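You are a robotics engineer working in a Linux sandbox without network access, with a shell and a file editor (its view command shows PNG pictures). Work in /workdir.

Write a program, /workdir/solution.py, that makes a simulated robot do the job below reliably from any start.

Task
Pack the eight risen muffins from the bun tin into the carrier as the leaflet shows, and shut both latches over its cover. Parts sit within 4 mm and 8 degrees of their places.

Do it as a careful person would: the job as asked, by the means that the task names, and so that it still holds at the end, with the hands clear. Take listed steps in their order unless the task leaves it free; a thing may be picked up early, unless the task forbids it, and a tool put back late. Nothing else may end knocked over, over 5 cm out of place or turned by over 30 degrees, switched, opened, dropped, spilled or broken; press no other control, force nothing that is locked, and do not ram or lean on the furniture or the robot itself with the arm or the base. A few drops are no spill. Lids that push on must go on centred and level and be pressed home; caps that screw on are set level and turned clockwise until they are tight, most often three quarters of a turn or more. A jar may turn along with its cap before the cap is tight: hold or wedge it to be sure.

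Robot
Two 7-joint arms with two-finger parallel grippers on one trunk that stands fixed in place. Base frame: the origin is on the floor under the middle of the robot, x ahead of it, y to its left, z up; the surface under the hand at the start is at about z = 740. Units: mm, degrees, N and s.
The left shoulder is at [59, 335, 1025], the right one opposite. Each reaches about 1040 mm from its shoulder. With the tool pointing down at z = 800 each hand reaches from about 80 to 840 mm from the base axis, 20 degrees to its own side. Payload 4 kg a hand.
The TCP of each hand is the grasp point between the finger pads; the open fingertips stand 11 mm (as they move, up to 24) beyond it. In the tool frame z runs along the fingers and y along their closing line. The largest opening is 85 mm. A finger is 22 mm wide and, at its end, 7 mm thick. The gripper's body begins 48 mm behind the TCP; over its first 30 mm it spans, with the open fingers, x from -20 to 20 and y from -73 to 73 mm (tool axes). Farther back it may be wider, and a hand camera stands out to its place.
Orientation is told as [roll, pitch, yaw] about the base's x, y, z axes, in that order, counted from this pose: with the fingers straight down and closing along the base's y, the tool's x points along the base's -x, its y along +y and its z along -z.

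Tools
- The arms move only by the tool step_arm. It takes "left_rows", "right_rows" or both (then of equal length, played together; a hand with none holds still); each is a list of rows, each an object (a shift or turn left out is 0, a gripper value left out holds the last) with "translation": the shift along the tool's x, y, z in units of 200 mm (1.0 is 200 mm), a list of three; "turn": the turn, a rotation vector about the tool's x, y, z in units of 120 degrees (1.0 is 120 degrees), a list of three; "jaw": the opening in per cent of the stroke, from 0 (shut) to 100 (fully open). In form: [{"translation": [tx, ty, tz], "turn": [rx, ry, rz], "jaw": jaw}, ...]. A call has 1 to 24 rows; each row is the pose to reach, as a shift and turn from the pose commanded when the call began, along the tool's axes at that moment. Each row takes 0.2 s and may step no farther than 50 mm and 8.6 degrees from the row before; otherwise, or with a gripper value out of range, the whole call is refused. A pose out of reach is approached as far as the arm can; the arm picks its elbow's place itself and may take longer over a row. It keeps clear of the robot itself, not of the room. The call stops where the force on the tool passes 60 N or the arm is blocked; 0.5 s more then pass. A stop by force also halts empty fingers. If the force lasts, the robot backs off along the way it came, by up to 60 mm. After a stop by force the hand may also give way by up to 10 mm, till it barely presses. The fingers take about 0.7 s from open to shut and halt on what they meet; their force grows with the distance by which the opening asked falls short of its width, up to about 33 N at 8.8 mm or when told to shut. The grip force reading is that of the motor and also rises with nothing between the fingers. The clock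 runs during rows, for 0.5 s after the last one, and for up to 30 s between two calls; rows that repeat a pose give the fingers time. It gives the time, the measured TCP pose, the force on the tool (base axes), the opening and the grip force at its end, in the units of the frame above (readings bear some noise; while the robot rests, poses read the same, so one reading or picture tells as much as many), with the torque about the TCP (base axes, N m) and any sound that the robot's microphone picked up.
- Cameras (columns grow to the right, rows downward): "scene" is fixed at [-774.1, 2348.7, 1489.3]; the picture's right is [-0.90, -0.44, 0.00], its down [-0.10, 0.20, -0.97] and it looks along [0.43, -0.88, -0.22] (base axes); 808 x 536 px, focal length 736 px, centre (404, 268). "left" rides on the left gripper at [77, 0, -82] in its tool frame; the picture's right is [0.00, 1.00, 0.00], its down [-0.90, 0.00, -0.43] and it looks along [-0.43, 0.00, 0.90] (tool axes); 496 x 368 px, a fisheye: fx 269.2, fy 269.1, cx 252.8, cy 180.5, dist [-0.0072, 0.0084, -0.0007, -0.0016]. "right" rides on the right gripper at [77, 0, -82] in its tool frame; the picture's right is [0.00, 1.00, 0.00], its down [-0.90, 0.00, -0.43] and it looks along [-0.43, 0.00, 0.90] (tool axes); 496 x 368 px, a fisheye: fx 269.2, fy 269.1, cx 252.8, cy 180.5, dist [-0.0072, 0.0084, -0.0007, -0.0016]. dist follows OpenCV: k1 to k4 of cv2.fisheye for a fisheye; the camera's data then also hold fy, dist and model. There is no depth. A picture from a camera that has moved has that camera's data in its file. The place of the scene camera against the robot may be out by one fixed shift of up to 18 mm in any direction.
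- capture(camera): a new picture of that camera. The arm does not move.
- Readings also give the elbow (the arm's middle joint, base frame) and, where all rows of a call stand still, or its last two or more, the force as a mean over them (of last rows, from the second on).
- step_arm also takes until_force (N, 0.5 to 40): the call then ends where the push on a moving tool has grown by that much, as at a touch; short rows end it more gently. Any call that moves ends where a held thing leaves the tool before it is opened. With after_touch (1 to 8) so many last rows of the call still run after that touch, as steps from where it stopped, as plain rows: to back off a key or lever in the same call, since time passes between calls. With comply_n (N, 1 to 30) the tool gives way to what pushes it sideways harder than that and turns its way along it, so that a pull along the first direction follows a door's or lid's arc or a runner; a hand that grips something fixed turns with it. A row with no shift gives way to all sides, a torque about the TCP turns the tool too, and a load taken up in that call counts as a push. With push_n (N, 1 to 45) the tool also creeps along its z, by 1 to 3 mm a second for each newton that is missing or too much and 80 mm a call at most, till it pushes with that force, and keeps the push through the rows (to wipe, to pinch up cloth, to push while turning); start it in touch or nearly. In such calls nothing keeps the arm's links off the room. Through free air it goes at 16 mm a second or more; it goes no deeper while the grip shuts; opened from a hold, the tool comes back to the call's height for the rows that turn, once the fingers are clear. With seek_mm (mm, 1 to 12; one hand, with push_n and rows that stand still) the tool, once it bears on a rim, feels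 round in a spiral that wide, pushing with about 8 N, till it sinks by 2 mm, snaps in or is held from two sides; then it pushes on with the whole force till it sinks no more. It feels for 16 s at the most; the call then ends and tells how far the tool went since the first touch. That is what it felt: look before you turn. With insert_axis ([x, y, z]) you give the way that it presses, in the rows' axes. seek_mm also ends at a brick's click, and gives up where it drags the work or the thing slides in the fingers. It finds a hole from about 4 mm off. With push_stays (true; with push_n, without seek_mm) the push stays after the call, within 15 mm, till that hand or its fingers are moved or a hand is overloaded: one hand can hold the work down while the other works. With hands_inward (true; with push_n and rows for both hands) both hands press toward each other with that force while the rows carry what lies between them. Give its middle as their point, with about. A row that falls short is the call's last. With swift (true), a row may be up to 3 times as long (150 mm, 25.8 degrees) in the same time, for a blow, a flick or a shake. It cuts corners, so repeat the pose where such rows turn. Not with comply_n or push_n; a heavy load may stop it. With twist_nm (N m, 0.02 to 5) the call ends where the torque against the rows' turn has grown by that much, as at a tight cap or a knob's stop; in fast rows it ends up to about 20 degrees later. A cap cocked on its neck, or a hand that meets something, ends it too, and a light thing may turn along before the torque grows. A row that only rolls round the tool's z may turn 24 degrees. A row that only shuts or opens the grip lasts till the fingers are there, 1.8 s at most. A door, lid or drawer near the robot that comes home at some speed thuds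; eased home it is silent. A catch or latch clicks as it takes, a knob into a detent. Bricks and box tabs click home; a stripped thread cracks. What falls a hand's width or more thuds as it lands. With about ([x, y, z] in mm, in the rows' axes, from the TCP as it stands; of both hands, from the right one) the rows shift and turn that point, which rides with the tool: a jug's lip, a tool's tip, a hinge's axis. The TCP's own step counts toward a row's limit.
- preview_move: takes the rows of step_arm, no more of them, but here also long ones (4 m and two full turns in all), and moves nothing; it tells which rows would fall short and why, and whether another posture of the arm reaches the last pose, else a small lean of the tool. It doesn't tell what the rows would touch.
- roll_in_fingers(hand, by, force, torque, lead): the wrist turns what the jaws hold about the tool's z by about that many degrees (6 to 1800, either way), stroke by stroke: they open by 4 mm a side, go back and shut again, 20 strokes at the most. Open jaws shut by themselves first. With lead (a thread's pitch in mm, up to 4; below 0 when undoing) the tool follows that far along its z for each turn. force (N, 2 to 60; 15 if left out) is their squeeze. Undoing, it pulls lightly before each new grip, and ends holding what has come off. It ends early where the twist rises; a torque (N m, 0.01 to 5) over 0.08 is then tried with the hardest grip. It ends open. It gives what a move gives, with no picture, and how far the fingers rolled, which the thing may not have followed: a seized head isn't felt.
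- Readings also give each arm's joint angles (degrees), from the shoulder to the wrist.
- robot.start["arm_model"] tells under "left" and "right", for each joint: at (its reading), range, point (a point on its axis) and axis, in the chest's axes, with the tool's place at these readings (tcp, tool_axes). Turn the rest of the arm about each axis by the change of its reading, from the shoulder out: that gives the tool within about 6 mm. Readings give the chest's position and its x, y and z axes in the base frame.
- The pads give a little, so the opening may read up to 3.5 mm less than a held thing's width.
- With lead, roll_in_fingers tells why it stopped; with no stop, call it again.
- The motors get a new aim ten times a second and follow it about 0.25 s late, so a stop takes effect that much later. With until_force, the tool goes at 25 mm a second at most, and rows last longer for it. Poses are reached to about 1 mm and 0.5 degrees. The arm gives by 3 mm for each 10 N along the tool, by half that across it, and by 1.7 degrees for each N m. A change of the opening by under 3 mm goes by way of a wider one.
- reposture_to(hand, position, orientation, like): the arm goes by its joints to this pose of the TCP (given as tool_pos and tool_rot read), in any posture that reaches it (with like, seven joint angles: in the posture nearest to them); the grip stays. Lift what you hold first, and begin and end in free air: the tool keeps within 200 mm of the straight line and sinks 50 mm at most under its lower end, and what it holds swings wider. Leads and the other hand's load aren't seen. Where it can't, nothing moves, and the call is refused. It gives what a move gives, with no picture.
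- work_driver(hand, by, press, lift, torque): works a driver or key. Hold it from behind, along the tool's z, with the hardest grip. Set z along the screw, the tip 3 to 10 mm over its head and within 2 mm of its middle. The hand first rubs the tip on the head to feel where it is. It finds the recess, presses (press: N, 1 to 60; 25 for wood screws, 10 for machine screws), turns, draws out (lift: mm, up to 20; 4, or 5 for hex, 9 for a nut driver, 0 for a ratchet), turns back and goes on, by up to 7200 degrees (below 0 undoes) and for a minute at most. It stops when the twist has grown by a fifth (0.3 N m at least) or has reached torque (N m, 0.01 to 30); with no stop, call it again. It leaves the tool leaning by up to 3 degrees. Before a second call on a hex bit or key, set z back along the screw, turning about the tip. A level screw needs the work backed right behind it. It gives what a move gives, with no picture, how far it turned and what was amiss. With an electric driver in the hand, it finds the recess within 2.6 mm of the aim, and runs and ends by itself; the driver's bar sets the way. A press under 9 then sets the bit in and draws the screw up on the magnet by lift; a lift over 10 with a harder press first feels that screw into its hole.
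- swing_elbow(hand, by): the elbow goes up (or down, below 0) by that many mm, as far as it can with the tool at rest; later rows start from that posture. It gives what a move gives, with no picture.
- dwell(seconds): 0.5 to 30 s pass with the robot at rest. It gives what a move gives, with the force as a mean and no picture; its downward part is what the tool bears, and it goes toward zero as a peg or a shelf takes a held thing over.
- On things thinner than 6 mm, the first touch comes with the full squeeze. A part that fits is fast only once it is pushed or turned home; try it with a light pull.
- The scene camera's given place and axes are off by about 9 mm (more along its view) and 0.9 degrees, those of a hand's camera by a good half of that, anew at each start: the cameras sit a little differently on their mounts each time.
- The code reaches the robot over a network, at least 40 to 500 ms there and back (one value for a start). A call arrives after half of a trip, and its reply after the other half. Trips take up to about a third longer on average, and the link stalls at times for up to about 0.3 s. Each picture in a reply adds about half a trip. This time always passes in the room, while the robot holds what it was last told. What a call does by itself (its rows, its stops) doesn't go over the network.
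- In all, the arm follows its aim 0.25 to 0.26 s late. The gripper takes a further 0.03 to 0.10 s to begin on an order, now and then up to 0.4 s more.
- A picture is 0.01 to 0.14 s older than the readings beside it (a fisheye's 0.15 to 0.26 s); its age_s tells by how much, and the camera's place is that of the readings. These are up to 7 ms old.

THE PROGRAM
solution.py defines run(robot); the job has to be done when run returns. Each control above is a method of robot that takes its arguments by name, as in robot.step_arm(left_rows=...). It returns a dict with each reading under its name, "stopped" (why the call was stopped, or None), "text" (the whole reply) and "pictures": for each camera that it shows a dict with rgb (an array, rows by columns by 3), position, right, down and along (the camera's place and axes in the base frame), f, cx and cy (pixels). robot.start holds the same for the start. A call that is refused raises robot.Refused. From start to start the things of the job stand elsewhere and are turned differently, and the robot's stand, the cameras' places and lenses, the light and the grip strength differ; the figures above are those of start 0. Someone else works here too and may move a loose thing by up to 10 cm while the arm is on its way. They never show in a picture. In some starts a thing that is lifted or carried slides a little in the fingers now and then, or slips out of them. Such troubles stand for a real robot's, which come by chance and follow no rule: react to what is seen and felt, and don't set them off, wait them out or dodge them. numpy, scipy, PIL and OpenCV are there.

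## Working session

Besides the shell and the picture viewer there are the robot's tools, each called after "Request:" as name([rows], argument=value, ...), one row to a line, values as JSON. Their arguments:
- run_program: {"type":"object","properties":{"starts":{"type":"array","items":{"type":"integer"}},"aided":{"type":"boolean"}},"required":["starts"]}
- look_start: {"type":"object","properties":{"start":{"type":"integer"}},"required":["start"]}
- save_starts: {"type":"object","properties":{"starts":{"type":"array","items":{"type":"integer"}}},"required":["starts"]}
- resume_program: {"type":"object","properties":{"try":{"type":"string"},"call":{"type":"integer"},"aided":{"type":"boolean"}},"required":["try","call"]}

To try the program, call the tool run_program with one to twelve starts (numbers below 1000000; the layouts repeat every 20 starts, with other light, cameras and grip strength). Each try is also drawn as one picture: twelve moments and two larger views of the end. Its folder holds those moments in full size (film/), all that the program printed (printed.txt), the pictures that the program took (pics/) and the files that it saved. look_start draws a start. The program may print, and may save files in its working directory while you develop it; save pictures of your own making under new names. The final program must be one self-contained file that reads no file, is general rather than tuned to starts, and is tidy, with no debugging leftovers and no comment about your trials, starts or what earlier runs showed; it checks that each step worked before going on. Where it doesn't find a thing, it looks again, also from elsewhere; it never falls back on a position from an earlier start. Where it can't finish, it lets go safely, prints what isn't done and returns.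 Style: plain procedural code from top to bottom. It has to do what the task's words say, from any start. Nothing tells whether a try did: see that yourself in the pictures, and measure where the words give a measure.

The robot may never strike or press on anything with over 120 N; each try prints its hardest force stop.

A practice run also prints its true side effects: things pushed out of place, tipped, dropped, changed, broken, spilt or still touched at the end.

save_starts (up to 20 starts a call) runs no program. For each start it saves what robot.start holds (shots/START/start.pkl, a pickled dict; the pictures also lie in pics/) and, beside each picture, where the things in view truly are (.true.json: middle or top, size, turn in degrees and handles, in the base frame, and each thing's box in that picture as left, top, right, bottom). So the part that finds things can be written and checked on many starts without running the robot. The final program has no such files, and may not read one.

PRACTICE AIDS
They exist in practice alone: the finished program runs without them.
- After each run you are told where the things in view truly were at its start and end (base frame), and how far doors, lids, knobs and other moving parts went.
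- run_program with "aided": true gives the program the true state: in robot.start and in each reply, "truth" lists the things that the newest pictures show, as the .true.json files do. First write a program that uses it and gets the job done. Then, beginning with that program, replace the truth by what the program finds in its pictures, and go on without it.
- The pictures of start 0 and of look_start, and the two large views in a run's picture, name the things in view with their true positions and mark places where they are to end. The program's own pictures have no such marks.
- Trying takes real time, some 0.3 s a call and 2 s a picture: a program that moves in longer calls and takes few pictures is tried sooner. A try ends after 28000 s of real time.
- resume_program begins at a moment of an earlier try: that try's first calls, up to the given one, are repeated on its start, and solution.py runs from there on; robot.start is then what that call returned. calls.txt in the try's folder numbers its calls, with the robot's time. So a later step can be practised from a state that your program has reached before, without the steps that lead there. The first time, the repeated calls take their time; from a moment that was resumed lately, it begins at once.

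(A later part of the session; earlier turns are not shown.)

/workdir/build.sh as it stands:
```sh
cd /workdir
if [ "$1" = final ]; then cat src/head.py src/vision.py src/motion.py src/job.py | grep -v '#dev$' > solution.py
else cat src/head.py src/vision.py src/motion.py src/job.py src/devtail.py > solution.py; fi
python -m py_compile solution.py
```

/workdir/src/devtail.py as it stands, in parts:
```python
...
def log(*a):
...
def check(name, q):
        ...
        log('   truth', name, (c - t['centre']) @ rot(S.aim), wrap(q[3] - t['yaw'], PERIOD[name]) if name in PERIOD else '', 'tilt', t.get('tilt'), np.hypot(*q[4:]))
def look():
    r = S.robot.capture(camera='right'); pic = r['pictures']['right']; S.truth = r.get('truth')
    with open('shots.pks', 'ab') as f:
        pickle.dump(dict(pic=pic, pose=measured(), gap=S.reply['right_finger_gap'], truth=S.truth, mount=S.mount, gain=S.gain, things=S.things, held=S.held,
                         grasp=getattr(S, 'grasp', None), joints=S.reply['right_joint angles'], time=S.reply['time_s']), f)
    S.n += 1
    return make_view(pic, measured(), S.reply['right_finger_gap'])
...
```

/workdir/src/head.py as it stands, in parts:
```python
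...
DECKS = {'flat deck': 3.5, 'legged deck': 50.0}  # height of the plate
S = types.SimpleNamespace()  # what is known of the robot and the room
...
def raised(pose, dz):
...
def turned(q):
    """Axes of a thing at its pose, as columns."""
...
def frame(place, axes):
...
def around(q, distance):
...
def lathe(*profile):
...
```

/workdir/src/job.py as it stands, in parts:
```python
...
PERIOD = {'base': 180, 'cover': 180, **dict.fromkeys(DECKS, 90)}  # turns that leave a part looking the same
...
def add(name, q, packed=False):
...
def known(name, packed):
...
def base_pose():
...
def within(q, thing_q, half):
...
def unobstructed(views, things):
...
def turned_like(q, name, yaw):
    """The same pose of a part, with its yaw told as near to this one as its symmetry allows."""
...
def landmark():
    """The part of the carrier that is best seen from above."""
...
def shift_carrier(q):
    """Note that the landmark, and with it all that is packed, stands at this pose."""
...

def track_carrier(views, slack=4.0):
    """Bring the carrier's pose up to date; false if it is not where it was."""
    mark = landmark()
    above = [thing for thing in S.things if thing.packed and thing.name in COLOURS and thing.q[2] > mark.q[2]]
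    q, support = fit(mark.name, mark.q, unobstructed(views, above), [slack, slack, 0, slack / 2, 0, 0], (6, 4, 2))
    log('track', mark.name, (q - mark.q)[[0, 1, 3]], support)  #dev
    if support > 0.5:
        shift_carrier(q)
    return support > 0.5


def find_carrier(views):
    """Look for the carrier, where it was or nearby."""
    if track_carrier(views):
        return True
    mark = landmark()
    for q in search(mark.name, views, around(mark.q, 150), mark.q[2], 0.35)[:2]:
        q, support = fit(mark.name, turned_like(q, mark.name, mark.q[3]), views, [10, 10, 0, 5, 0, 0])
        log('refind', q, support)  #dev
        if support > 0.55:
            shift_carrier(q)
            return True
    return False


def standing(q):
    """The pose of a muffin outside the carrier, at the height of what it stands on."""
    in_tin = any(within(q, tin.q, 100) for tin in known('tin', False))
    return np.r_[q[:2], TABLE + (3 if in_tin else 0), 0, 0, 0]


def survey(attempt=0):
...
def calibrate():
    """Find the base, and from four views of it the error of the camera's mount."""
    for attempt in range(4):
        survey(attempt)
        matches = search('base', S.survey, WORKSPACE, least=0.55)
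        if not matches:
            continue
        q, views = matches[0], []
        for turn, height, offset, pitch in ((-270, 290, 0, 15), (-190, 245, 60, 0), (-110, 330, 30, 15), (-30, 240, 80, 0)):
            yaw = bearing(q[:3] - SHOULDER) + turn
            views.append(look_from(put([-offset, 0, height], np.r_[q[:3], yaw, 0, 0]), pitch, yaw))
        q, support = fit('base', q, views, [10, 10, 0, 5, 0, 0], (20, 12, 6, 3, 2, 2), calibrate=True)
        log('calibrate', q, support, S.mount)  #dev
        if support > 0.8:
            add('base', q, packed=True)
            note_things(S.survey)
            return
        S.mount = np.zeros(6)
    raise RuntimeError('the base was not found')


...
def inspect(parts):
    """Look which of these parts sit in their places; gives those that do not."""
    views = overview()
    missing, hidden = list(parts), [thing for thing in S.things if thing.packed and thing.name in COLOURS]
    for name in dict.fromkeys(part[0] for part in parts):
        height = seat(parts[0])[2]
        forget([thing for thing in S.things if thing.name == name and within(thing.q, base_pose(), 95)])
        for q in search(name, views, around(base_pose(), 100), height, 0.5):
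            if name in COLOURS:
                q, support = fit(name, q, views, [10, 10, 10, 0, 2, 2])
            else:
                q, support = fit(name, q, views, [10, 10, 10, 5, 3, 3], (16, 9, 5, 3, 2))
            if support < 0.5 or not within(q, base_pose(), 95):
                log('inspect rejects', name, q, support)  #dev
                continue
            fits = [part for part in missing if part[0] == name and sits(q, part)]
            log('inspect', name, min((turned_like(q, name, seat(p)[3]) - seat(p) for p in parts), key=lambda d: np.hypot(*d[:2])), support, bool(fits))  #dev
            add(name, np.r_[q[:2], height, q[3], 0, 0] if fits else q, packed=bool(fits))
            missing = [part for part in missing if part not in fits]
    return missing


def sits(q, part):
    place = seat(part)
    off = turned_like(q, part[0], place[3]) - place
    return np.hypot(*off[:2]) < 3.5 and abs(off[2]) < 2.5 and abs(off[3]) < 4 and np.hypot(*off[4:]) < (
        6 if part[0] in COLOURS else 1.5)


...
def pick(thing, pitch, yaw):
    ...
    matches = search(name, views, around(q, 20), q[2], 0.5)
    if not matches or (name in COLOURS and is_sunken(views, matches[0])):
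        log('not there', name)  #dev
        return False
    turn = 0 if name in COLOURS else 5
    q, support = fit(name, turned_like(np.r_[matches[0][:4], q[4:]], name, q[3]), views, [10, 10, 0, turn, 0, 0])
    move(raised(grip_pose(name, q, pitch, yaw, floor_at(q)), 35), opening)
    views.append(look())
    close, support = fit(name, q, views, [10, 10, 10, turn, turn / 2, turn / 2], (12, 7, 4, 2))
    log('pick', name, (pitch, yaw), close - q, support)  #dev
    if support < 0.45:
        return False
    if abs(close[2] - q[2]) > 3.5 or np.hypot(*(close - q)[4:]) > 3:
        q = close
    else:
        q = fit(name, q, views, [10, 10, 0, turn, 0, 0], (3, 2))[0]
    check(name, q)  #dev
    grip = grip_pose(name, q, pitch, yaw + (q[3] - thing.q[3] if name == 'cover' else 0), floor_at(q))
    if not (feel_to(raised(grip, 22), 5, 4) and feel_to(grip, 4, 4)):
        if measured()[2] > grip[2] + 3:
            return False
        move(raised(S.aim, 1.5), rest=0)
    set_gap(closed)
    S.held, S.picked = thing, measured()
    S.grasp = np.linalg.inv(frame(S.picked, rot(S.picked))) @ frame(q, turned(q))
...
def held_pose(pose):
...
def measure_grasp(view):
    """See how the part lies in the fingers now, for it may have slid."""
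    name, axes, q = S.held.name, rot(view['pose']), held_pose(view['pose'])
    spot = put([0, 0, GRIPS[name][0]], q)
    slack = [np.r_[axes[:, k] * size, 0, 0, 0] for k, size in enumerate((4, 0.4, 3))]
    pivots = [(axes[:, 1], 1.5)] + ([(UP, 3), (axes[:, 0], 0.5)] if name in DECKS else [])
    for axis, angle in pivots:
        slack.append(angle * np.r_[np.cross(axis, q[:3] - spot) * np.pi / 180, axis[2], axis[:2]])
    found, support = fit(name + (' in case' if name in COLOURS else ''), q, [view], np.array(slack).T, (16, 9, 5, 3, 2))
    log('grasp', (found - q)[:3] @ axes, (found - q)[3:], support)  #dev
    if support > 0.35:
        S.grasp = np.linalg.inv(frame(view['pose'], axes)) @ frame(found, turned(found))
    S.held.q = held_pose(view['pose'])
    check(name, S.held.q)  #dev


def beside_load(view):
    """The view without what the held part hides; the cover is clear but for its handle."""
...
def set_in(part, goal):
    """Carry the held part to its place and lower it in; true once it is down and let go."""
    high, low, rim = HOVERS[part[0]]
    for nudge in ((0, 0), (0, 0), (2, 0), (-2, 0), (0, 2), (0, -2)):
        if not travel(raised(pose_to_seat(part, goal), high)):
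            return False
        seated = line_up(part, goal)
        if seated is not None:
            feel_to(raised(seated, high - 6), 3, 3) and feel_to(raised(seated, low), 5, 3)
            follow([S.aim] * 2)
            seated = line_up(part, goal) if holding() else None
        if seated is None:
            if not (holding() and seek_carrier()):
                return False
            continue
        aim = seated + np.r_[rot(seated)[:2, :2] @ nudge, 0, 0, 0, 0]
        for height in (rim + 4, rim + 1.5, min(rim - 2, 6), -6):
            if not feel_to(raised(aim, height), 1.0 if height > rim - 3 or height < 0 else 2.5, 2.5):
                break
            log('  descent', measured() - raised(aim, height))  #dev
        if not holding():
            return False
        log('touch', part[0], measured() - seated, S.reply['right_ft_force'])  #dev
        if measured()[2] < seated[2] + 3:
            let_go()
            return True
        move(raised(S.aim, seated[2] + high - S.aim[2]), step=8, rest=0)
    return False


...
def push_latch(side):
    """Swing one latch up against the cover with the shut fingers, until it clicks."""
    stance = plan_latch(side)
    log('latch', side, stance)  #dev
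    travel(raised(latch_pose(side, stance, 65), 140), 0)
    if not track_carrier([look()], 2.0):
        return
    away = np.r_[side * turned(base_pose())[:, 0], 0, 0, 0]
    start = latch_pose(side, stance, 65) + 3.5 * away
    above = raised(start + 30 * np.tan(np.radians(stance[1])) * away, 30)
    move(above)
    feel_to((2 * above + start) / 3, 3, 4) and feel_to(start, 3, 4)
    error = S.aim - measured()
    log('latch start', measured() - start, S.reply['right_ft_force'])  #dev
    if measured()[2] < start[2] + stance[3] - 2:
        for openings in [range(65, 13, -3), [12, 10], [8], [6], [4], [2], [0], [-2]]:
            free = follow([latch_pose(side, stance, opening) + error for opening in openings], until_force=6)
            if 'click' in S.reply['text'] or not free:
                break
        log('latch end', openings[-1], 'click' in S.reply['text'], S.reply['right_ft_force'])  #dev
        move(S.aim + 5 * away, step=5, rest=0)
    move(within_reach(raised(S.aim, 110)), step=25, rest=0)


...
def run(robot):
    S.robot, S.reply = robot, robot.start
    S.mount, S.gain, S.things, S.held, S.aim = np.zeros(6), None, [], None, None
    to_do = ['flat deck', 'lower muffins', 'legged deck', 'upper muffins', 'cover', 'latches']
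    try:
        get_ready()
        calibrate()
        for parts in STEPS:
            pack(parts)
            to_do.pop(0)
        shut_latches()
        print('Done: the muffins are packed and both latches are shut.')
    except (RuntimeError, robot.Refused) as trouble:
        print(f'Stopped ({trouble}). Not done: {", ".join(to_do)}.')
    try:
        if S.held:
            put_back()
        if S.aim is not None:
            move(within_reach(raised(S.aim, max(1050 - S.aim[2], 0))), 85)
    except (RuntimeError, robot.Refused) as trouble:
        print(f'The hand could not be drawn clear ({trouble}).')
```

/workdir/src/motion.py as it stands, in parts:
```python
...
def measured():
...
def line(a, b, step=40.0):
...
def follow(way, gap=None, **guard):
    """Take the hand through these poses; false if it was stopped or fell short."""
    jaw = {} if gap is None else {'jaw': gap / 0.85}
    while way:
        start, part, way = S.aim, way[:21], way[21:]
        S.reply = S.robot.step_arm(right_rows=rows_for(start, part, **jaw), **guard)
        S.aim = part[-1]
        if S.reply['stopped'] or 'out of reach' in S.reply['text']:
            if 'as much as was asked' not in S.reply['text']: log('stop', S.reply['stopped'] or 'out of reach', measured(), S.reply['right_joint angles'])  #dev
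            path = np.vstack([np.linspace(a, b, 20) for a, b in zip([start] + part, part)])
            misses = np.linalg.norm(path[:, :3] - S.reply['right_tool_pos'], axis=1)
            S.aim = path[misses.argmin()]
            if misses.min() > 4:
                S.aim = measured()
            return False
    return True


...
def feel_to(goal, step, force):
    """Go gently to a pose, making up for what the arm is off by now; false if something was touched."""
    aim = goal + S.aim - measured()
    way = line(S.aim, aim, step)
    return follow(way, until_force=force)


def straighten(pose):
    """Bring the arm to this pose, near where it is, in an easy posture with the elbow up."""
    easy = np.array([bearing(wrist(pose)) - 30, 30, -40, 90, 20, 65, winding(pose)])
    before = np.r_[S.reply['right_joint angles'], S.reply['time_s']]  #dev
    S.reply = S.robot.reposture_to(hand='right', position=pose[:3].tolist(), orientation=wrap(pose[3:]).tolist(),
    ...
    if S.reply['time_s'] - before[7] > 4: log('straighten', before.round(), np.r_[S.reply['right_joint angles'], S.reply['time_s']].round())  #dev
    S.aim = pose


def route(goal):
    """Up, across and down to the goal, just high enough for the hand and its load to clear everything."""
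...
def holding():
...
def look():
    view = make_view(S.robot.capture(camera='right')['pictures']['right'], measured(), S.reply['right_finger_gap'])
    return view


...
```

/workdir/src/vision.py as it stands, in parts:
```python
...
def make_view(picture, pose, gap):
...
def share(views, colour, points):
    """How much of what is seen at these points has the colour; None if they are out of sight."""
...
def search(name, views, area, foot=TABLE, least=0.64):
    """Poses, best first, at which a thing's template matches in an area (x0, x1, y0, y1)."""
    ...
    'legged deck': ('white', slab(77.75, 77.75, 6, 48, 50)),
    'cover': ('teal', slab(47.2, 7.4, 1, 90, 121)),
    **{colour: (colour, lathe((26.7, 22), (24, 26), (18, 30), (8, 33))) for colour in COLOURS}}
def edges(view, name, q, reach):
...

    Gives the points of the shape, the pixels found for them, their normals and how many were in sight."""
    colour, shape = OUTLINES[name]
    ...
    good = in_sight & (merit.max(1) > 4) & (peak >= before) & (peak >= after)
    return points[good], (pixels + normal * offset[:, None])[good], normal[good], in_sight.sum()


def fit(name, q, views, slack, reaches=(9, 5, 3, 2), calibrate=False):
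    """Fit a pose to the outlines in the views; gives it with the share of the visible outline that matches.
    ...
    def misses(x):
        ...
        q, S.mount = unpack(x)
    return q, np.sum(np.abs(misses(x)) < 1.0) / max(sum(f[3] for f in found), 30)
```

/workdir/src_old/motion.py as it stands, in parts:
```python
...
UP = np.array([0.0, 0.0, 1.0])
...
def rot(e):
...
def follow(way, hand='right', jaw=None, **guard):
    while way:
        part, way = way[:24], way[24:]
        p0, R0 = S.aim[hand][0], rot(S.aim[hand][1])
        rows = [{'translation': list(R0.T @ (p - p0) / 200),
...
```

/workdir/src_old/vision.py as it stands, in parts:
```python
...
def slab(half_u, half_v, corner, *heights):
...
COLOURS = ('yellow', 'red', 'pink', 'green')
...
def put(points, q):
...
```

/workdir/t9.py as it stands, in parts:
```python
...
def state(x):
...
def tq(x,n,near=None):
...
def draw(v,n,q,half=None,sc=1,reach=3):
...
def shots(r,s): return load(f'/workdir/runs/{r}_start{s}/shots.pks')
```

View /workdir/v/a.png

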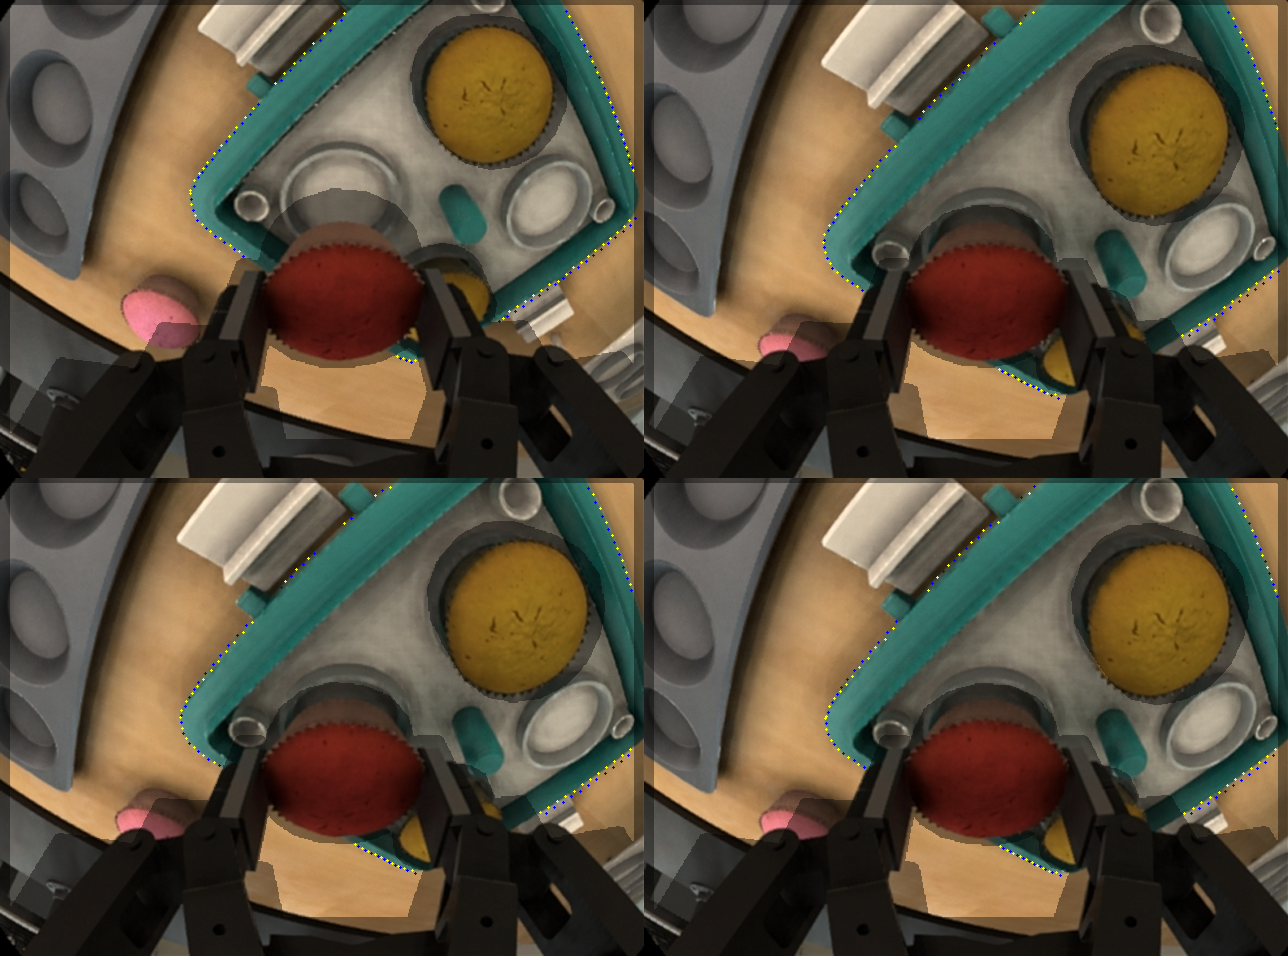

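```bash
cd /workdir && python - <<'E'
import re
p='src/vision.py'; s=open(p).read()
s=s.replace("return q, np.sum(np.abs(misses(x)) < 1.0) / max","return q, np.sum(np.abs(misses(x)) < 1.5) / max")
s=s.replace("'cover': ('teal', slab(47.2, 7.4, 1, 90, 121)),","'cover': ('teal', slab(47.2, 7.4, 1, 90, 121)),")
open(p,'w').write(s)

p='src/job.py'; s=open(p).read()
a=s.index("def track_carrier("); b=s.index("def standing(")
s=s[:a]+'''def landmark_views(views):
    """The views without the parts that stand over the landmark; the cover is clear."""
    mark = landmark()
    level = mark.q[2] + DECKS.get(mark.name, 0) - 20
    return unobstructed(views, [thing for thing in S.things if thing is not mark and thing.q[2] > level
                                and thing.name in COLOURS + ('legged deck',) and within(thing.q, mark.q, 95)])


def track_carrier(views, slack=4.0, least=0.68):
    """Bring the carrier's pose up to date; false if it is not where it was."""
    mark = landmark()
    q, support = fit(mark.name, mark.q, landmark_views(views), [slack, slack, 0, slack / 2, 0, 0], (6, 4, 2))
    log('track', mark.name, (q - mark.q)[[0, 1, 3]], support)  #dev
    if support > least:
        shift_carrier(q)
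    return support > least


def find_carrier(views):
    """Look for the carrier, where it was or nearby."""
    if track_carrier(views):
        return True
    mark = landmark()
    for q in search(mark.name, views, around(mark.q, 150), mark.q[2], 0.35)[:1]:
        q, support = fit(mark.name, turned_like(q, mark.name, mark.q[3]), views, [10, 10, 0, 5, 0, 0])
        log('refind', q, support)  #dev
        if support > 0.35:
            shift_carrier(q)
            return track_carrier(views, least=0.45)
    return False


'''+s[b:]
open(p,'w').write(s)
E
sh build.sh; cat > t10.py <<'E'
exec(open('t9.py').read())
import re,copy
res={}
for st in (0,1,7,8):
  X=shots('014',st); seen={}
  for l in open(f'runs/014_start{st}/log.txt'):
    m=re.search(r'#(\d+) track (base|legged deck) .* (\S+)$',l)
    if not m: continue
    i=int(m[1]); x=X[i]; v=state(x); views=[v]
    key=(m[2],S.held.name if S.held and S.held.name not in COLOURS else ('muffin' if S.held else '-'))
    seen[key]=seen.get(key,0)+1
    if seen[key]>8: continue
    if S.held: S.held.q=held_pose(v['pose']); views=[beside_load(v)]
    else: views=[make_view(X[i-1]['pic'],X[i-1]['pose'],X[i-1]['gap']),v]
    mark=landmark(); W=landmark_views(views)
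    q,s=fit(mark.name,mark.q,W,[4,4,0,2,0,0],(6,4,2))
    sh=[fit(mark.name,np.r_[put([20*np.cos(a),20*np.sin(a),0],q),q[3:]],W,[4,4,0,2,0,0],(6,4,2))[1] for a in np.radians([0,90,180,270])]
    res.setdefault(key,[]).append((s,max(sh),np.mean(sh)))
for k,r in res.items():
    r=np.array(r); print(k,len(r),'true',np.sort(r[:,0]).round(2)[:12].tolist(),'shift max',np.sort(r[:,1]).round(2)[-6:].tolist(), 'mean %.2f'%r[:,2].mean())
E
time python t10.py
```

```text
('base', 'flat deck') 8 true [0.9, 0.91, 0.91, 0.91, 0.91, 0.93, 0.93, 0.94] shift max [0.35, 0.35, 0.63, 0.63, 0.63, 0.64] mean 0.24
('base', '-') 25 true [0.63, 0.78, 0.84, 0.84, 0.86, 0.86, 0.89, 0.91, 0.92, 0.92, 0.92, 0.93] shift max [0.47, 0.52, 0.53, 0.54, 0.55, 0.56] mean 0.37
('base', 'muffin') 32 true [0.66, 0.67, 0.69, 0.73, 0.75, 0.75, 0.87, 0.87, 0.88, 0.88, 0.89, 0.89] shift max [0.5, 0.5, 0.51, 0.51, 0.52, 0.52] mean 0.37
('base', 'legged deck') 8 true [0.8, 0.9, 0.9, 0.91, 0.91, 0.91, 0.91, 0.94] shift max [0.64, 0.66, 0.67, 0.67, 0.69, 0.71] mean 0.32
('legged deck', 'muffin') 24 true [0.84, 0.93, 0.94, 0.94, 0.94, 0.96, 0.96, 0.96, 0.97, 0.97, 0.98, 0.98] shift max [0.71, 0.74, 0.78, 0.82, 0.82, 0.84] mean 0.51
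('legged deck', '-') 23 true [0.88, 0.94, 0.94, 0.95, 0.97, 0.99, 0.99, 0.99, 0.99, 0.99, 0.99, 0.99] shift max [0.55, 0.55, 0.55, 0.55, 0.55, 0.56] mean 0.48
('legged deck', 'cover') 16 true [0.72, 0.78, 0.84, 0.86, 0.89, 0.89, 0.9, 0.91, 0.91, 0.93, 0.93, 0.94] shift max [0.71, 0.75, 0.76, 0.8, 0.8, 0.81] mean 0.56
real	0m43.932s
user	0m39.314s
sys	0m4.121s
```

```bash
cd /workdir && python - <<'E'
p='src/vision.py'; s=open(p).read()
s=s.replace("Gives the points of the shape, the pixels found for them, their normals and how many were in sight.","Gives the points of the shape, the pixels found for them, their normals, and all its points in sight.")
s=s.replace("normal[good], in_sight.sum()","normal[good], points[in_sight]")
a=s.index("    return q, np.sum(np.abs(misses(x))")
s=s[:a]+'''    matched = np.vstack([each[0] for each in found])[np.abs(misses(x)) < 1.5]
    in_sight = np.vstack([each[3] for each in found])
    support = len(matched) / max(len(in_sight), 30)
    if name in DECKS or name == 'base':  # a square shifted along two of its sides still matches on those
        hits, chances = (np.bincount(abs(p[:, 0]) > abs(p[:, 1]), minlength=2) for p in (matched, in_sight))
        support = min(support, *((hits + 3) / (chances + 4)))
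    return q, support
'''
open(p,'w').write(s)
E
sh build.sh; python t10.py
```

```text
('base', 'flat deck') 8 true [0.82, 0.86, 0.88, 0.89, 0.89, 0.9, 0.9, 0.91] shift max [0.05, 0.07, 0.27, 0.27, 0.33, 0.33] mean 0.08
('base', '-') 25 true [0.48, 0.71, 0.72, 0.75, 0.76, 0.78, 0.79, 0.81, 0.82, 0.83, 0.84, 0.86] shift max [0.05, 0.05, 0.05, 0.05, 0.05, 0.05] mean 0.02
('base', 'muffin') 32 true [0.47, 0.53, 0.56, 0.57, 0.67, 0.67, 0.74, 0.76, 0.76, 0.8, 0.8, 0.83] shift max [0.09, 0.1, 0.11, 0.12, 0.15, 0.16] mean 0.05
('base', 'legged deck') 8 true [0.78, 0.8, 0.88, 0.88, 0.88, 0.88, 0.89, 0.89] shift max [0.33, 0.38, 0.43, 0.43, 0.43, 0.6] mean 0.19
('legged deck', 'muffin') 24 true [0.75, 0.86, 0.87, 0.88, 0.9, 0.9, 0.91, 0.93, 0.93, 0.94, 0.94, 0.95] shift max [0.3, 0.3, 0.33, 0.33, 0.38, 0.4] mean 0.17
('legged deck', '-') 23 true [0.82, 0.92, 0.93, 0.93, 0.95, 0.97, 0.97, 0.97, 0.97, 0.97, 0.97, 0.97] shift max [0.18, 0.18, 0.19, 0.2, 0.21, 0.21] mean 0.09
('legged deck', 'cover') 16 true [0.61, 0.64, 0.74, 0.78, 0.8, 0.83, 0.83, 0.84, 0.85, 0.87, 0.88, 0.89] shift max [0.62, 0.66, 0.71, 0.71, 0.75, 0.75] mean 0.32
```

```bash
cd /workdir && sed -i 's/put(\[20\*np.cos(a),20\*np.sin(a),0\],q),q\[3:\]\],W,\[4,4,0,2,0,0\],(6,4,2))\[1\] for a in np.radians(\[0,90,180,270\])/put([d*np.cos(a),d*np.sin(a),0],q),q[3:]],W,[4,4,0,2,0,0],(6,4,2))[1] for a,d in zip(np.random.rand(6)*6.28,np.random.uniform(10,100,6))/' t10.py && python t10.py
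```

```text
('base', 'flat deck') 8 true [0.82, 0.86, 0.88, 0.89, 0.89, 0.9, 0.9, 0.91] shift max [0.03, 0.04, 0.06, 0.33, 0.71, 0.82] mean 0.05
('base', '-') 25 true [0.48, 0.71, 0.72, 0.75, 0.76, 0.78, 0.79, 0.81, 0.82, 0.83, 0.84, 0.86] shift max [0.06, 0.07, 0.1, 0.34, 0.79, 0.87] mean 0.03
('base', 'muffin') 32 true [0.47, 0.53, 0.56, 0.57, 0.67, 0.67, 0.74, 0.76, 0.76, 0.8, 0.8, 0.83] shift max [0.2, 0.23, 0.29, 0.4, 0.57, 0.85] mean 0.04
('base', 'legged deck') 8 true [0.78, 0.8, 0.88, 0.88, 0.88, 0.88, 0.89, 0.89] shift max [0.03, 0.04, 0.05, 0.1, 0.3, 0.43] mean 0.02
('legged deck', 'muffin') 24 true [0.75, 0.86, 0.87, 0.88, 0.9, 0.9, 0.91, 0.93, 0.93, 0.94, 0.94, 0.95] shift max [0.23, 0.24, 0.24, 0.26, 0.27, 0.43] mean 0.09
('legged deck', '-') 23 true [0.82, 0.92, 0.93, 0.93, 0.95, 0.97, 0.97, 0.97, 0.97, 0.97, 0.97, 0.97] shift max [0.15, 0.17, 0.17, 0.18, 0.25, 0.97] mean 0.07
('legged deck', 'cover') 16 true [0.61, 0.64, 0.74, 0.78, 0.8, 0.83, 0.83, 0.84, 0.85, 0.87, 0.88, 0.89] shift max [0.58, 0.59, 0.64, 0.65, 0.68, 0.75] mean 0.19
```

```bash
cd /workdir && cat > t11.py <<'E'
exec(open('t9.py').read())
import re
ims=[]
for st in (0,1,8):
  X=shots('014',st); n=0
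  for i,x in enumerate(X):
    if x['held'] and x['held'].name=='cover' and n<2:
        v=state(x); n+=1; S.held.q=held_pose(v['pose']); w=beside_load(v)
        sh=[(t.name,share([w],t.name,put(lathe((6,31),(12,30),(17,29)),t.q))) for t in S.things if t.packed and t.name in('pink','green')]
        b=fit('base',base_pose(),[w],[4,4,0,2,0,0],(6,4,2))
        print(st,i,sh,b[0]-base_pose(),b[1])
        ims.append(draw(v,'base',base_pose(),None,1))
cv2.imwrite('v/a.png',np.vstack([np.hstack(ims[0::2]),np.hstack(ims[1::2])]))
E
python t11.py
```

```text
1 110 [('pink', np.float32(1.0)), ('pink', np.float32(0.8243617)), ('green', np.float32(1.0)), ('green', np.float32(1.0))] [-0.9 -0.4  0.   0.1  0.   0. ] 0.02830188679245283
1 111 [('pink', np.float32(1.0)), ('pink', np.float32(0.70761216)), ('green', np.float32(0.40769675)), ('green', np.float32(0.85199875))] [-1.3 -0.   0.   0.3  0.   0. ] 0.024193548387096774
8 62 [('pink', np.float32(1.0)), ('pink', np.float32(1.0)), ('green', np.float32(0.9565972)), ('green', np.float32(1.0))] [-1.2 -0.8  0.   0.1  0.   0. ] 0.07368421052631578
8 63 [('pink', np.float32(0.94298863)), ('pink', np.float32(0.8988328)), ('green', np.float32(0.8536017)), ('green', np.float32(0.99819154))] [-0.6 -0.6  0.   0.2  0.   0. ] 0.024193548387096774
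```

View /workdir/v/a.png

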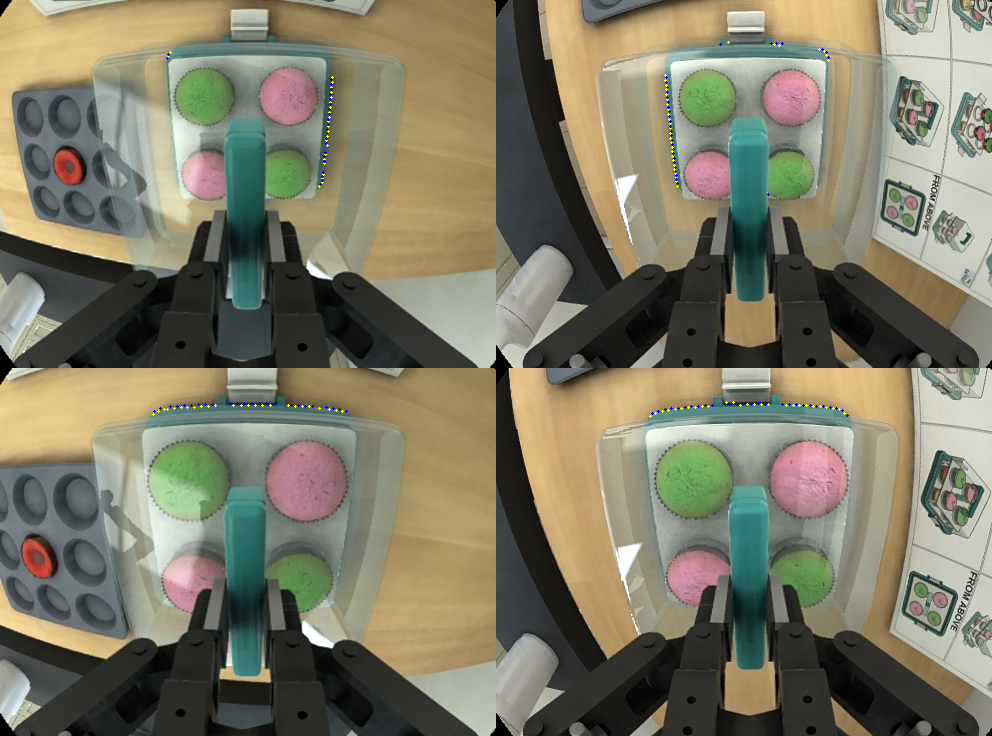

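```bash
cd /workdir && grep -a -A1 'pick cover' runs/014_start*/log.txt | cut -c1-150 | head -12; cat > t11.py <<'E'
exec(open('t9.py').read())
import re
ims=[]
for st in (1,8):
  X=shots('014',st)
  i=int(re.search(r'#(\d+) pick cover',open(f'runs/014_start{st}/log.txt').read())[1])
  for k in (i-1,i,i+1):
    x=X[k]; v=state(x); q=tq(x,'cover')[0]
    ims.append(draw(v,'cover',q,100,2.2))
cv2.imwrite('v/a.png',np.vstack([np.hstack(ims[:3]),np.hstack(ims[3:])]))
E
python t11.py
```

```text
runs/014_start1/log.txt: 693.3 #109 pick cover (0, np.float64(-164.99999999999997)) [ 3.5 -0.6  0.9  0.2 -0.2 -2.1] 0.84
runs/014_start1/log.txt- 693.3 #109    truth cover [ 0.9 -0.5  0. ] -0.28 tilt 0 0.00
--
runs/014_start1/log.txt: 857.0 #143 pick cover (0, np.float64(-164.99999999999997)) [ 3.1 -0.1  0.6  0.1  0.  -1.8] 0.86
runs/014_start1/log.txt- 857.0 #143    truth cover [0.6 0.1 0. ] -0.10 tilt 0 0.00
--
runs/014_start1/log.txt: 965.0 #161 pick cover (0, np.float64(-164.99999999999997)) [ 4.   0.3  0.6  0.2  0.2 -2.3] 0.85
runs/014_start1/log.txt- 965.0 #161    truth cover [0.7 0.1 0. ] -0.28 tilt 0 0.00
--
runs/014_start1/log.txt:1099.7 #187 pick cover (0, np.float64(-164.99999999999997)) [ 3.5  0.4  0.5  0.   0.3 -2. ] 0.87
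runs/014_start1/log.txt-1099.7 #187    truth cover [ 0.5 -0.6  0. ] 0.00 tilt 0 0.00
--
```

View /workdir/v/a.png

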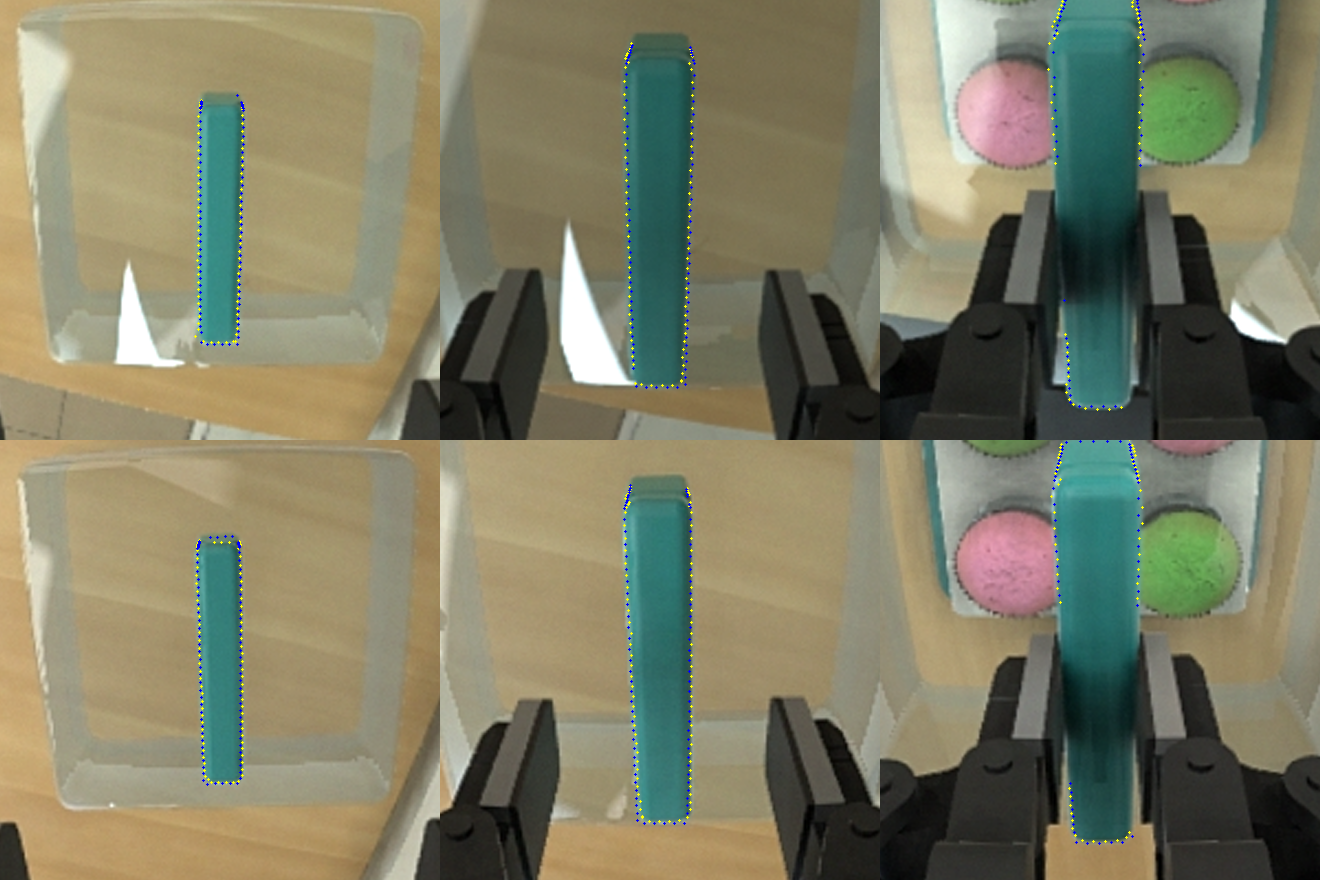

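```bash
cd /workdir && python - <<'E'
p='src/job.py'; s=open(p).read()
def rep(a,b):
    global s
    assert s.count(a)==1,(s.count(a),a)
    s=s.replace(a,b)
def between(a,b,new):
    global s
    i=s.index(a); j=s.index(b,i); s=s[:i]+new+s[j:]
between("def track_carrier(","def standing(",'''def track_carrier(views, slack=4.0):
    """Bring the carrier's pose up to date; false if it is not where it was."""
    mark = landmark()
    q, support = fit(mark.name, mark.q, landmark_views(views), [slack, slack, 0, slack / 2, 0, 0], (6, 4, 2))
    log('track', mark.name, (q - mark.q)[[0, 1, 3]], support)  #dev
    if S.held and S.held.name == 'cover':  # its haze can pass for the deck, so the muffins must show too
        shares = [share(views, thing.name, put(lathe((19, 28)), thing.q))
                  for thing in known('pink', True) + known('green', True)]
        log('  muffins show', shares)  #dev
        if sum(found or 0 for found in shares) < 0.6 * max(4 - shares.count(None), 1):
            return False
    if support > 0.4:
        shift_carrier(q)
    return support > 0.4


def find_carrier(views):
    """Look for the carrier, where it was or nearby."""
    if track_carrier(views):
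        return True
    mark = landmark()
    for q in search(mark.name, views, around(mark.q, 150), mark.q[2], 0.35)[:1]:
        q, support = fit(mark.name, turned_like(q, mark.name, mark.q[3]), views, [10, 10, 0, 5, 0, 0])
        log('refind', q, support)  #dev
        if support > 0.2:
            shift_carrier(q)
            return track_carrier(views)
    return False


''')
rep('''            if name in COLOURS:
                q, support = fit(name, q, views, [10, 10, 10, 0, 2, 2])
            else:
                q, support = fit(name, q, views, [10, 10, 10, 5, 3, 3], (16, 9, 5, 3, 2))
            if support < 0.5 or''','''            turn, tilt = 5 * (name in PERIOD), 3 * (name in DECKS)
            q, support = fit(name, q, views, [10, 10, 10, turn, tilt, tilt], (16, 9, 5, 3, 2))
            if support < 0.4 or''')
rep('''    missing, hidden = list(parts), [thing for thing in S.things if thing.packed and thing.name in COLOURS]
''','''    missing = list(parts)
''')
between("    return np.hypot(*off[:2]) < 3.5 and","\n\n# ----",'''    rise = 5.5 if part[0] in COLOURS else 3
    return np.hypot(*off[:2]) < 3.5 and abs(off[2]) < rise and abs(off[3]) < 4 and np.hypot(*off[4:]) < 1.5
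''')
between("    close, support = fit(name, q, views, [10, 10, 10, turn","    check(name, q)  #dev",'''    q, support = fit(name, q, views, [10, 10, 0, turn, 0, 0], (12, 7, 4, 2))
    if support < 0.6 or (name in DECKS and within(q, base_pose(), 95)):  # it may rest on something
        q, support = fit(name, q, views, [10, 10, 10, turn, turn / 2, turn / 2], (12, 7, 4, 2))
    log('pick', name, (pitch, int(yaw)), q - thing.q, support)  #dev
    if support < 0.4:
        return False
''')
between("    slack = [np.r_[axes[:, k] * size","    S.held.q = held_pose(view['pose'])\n    check",'''    shifts = [4 * UP, axes[:, 0] * (0.7 if name in COLOURS else 3), axes[:, 1] * 0.4]
    pivots = [(axes[:, 1], 1.5)] * (name in PERIOD) + [(UP, 3), (axes[:, 0], 0.5)] * (name in DECKS)
    slack = [np.r_[shift, 0, 0, 0] for shift in shifts]
    slack += [angle * np.r_[np.radians(np.cross(axis, q[:3] - spot)), axis[2], axis[:2]] for axis, angle in pivots]
    found, support = fit(name, q, [view], np.array(slack).T, (16, 9, 5, 3, 2))
    log('grasp', (found - q)[:3] @ axes, (found - q)[3:], support)  #dev
    if support > 0.35 and (name in DECKS or np.linalg.norm((found - q)[:3]) > 2.5):
        S.grasp = np.linalg.inv(frame(view['pose'], axes)) @ frame(found, turned(found))
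''')
between("        aim = seated + np.r_[rot(seated)","        if not holding():\n            return False\n        log('touch'",'''        aim = seated + S.error + np.r_[rot(seated)[:2, :2] @ nudge, 0, 0, 0, 0]
        heights = np.r_[low - 3:rim + 3:-3, rim + 3:rim - 2:-1, rim - 2:3:-3, 3:-7:-1]  # slowly at the rim and the seat
        follow([raised(aim, height) for height in heights], until_force=2.5)
''')
rep("if measured()[2] < seated[2] + 3:","if measured()[2] < seated[2] + 4:")
rep('''    error = S.aim - measured()
    log('latch start\'''','''    error = S.error.copy()
    log('latch start\'''')
rep('''    S.mount, S.gain, S.things, S.held, S.aim = np.zeros(6), None, [], None, None
''','''    S.mount, S.error = np.zeros(6), np.zeros(6)  # of the camera on the hand, and of the arm against its aim
    S.gain, S.things, S.held, S.aim = None, [], None, None
''')
rep("        if support > 0.8:\n            add('base'","        if support > 0.65:\n            add('base'")
open(p,'w').write(s)

p='src/motion.py'; s=open(p).read()
rep("way[:21], way[21:]\n        S.reply = S.robot.step_arm(right","way[:24], way[24:]\n        S.reply = S.robot.step_arm(right")
rep('''                S.aim = measured()
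            return False
''','''                S.aim = measured()
            return False
        S.error += min(0.3 + np.linalg.norm((S.aim - start)[:3]) / 150, 1) * (S.aim - measured() - S.error)
''')
rep('''    aim = goal + S.aim - measured()
    way = line(S.aim, aim, step)
    return follow(way, until_force=force)''','''    return follow(line(S.aim, goal + S.error, step), until_force=force)''')
rep('''#dev
    S.aim = pose
''','''#dev
    S.aim = pose
    S.error = pose - measured()
''')
rep('''    view = make_view(S.robot.capture(camera='right')['pictures']['right'], measured(), S.reply['right_finger_gap'])
    return view''','''    return make_view(S.robot.capture(camera='right')['pictures']['right'], measured(), S.reply['right_finger_gap'])''')
open(p,'w').write(s)
E
sh build.sh && python - <<'E'
import numpy as np
for low,rim in ((29,19.5),(24,16),(20,8),(17,8)):
    h=np.r_[low - 3:rim + 3:-3, rim + 3:rim - 2:-1, rim - 2:3:-3, 3:-7:-1]; print(len(h),h)
E
grep -a 'calibrate' runs/014_start*/log.txt; grep -a 'latch' runs/014_start*/log.txt | head
```

```text
22 [26.  23.  22.5 21.5 20.5 19.5 18.5 17.5 14.5 11.5  8.5  5.5  3.   2.
  1.   0.  -1.  -2.  -3.  -4.  -5.  -6. ]
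20 [21 19 18 17 16 15 14 11  8  5  3  2  1  0 -1 -2 -3 -4 -5 -6]
18 [17 14 11 10  9  8  7  6  3  2  1  0 -1 -2 -3 -4 -5 -6]
17 [14 11 10  9  8  7  6  3  2  1  0 -1 -2 -3 -4 -5 -6]
runs/014_start0/log.txt:  70.5 #9 calibrate [ 439.8 -151.3  740.    80.9    0.     0. ] 0.95 [-4.3  4.2  4.1  0.4  0.1 -0.1]
runs/014_start1/log.txt:  69.2 #9 calibrate [ 496.2 -192.5  740.     6.2    0.     0. ] 0.92 [ 2.4  1.6  0.8  0.3 -0.3  0.3]
runs/014_start7/log.txt:  73.5 #9 calibrate [ 348.6 -271.3  740.    18.4    0.     0. ] 0.91 [-0.7 -0.6  2.9 -0.3 -0.2 -0.5]
runs/014_start8/log.txt:  74.6 #9 calibrate [ 490.2 -116.6  740.    84.4    0.     0. ] 0.95 [ 1.   3.5 -3.8 -0.   0.3 -0.5]
```

```bash
cd /workdir && python - <<'E'
p='src/devtail.py'; s=open(p).read()
s=s.replace("def look():\n","LIMIT = 900\ndef look():\n    if S.reply['time_s'] > LIMIT: raise RuntimeError('dev time limit')\n")
open(p,'w').write(s)
E
sh build.sh
```

```text
(no output)
```

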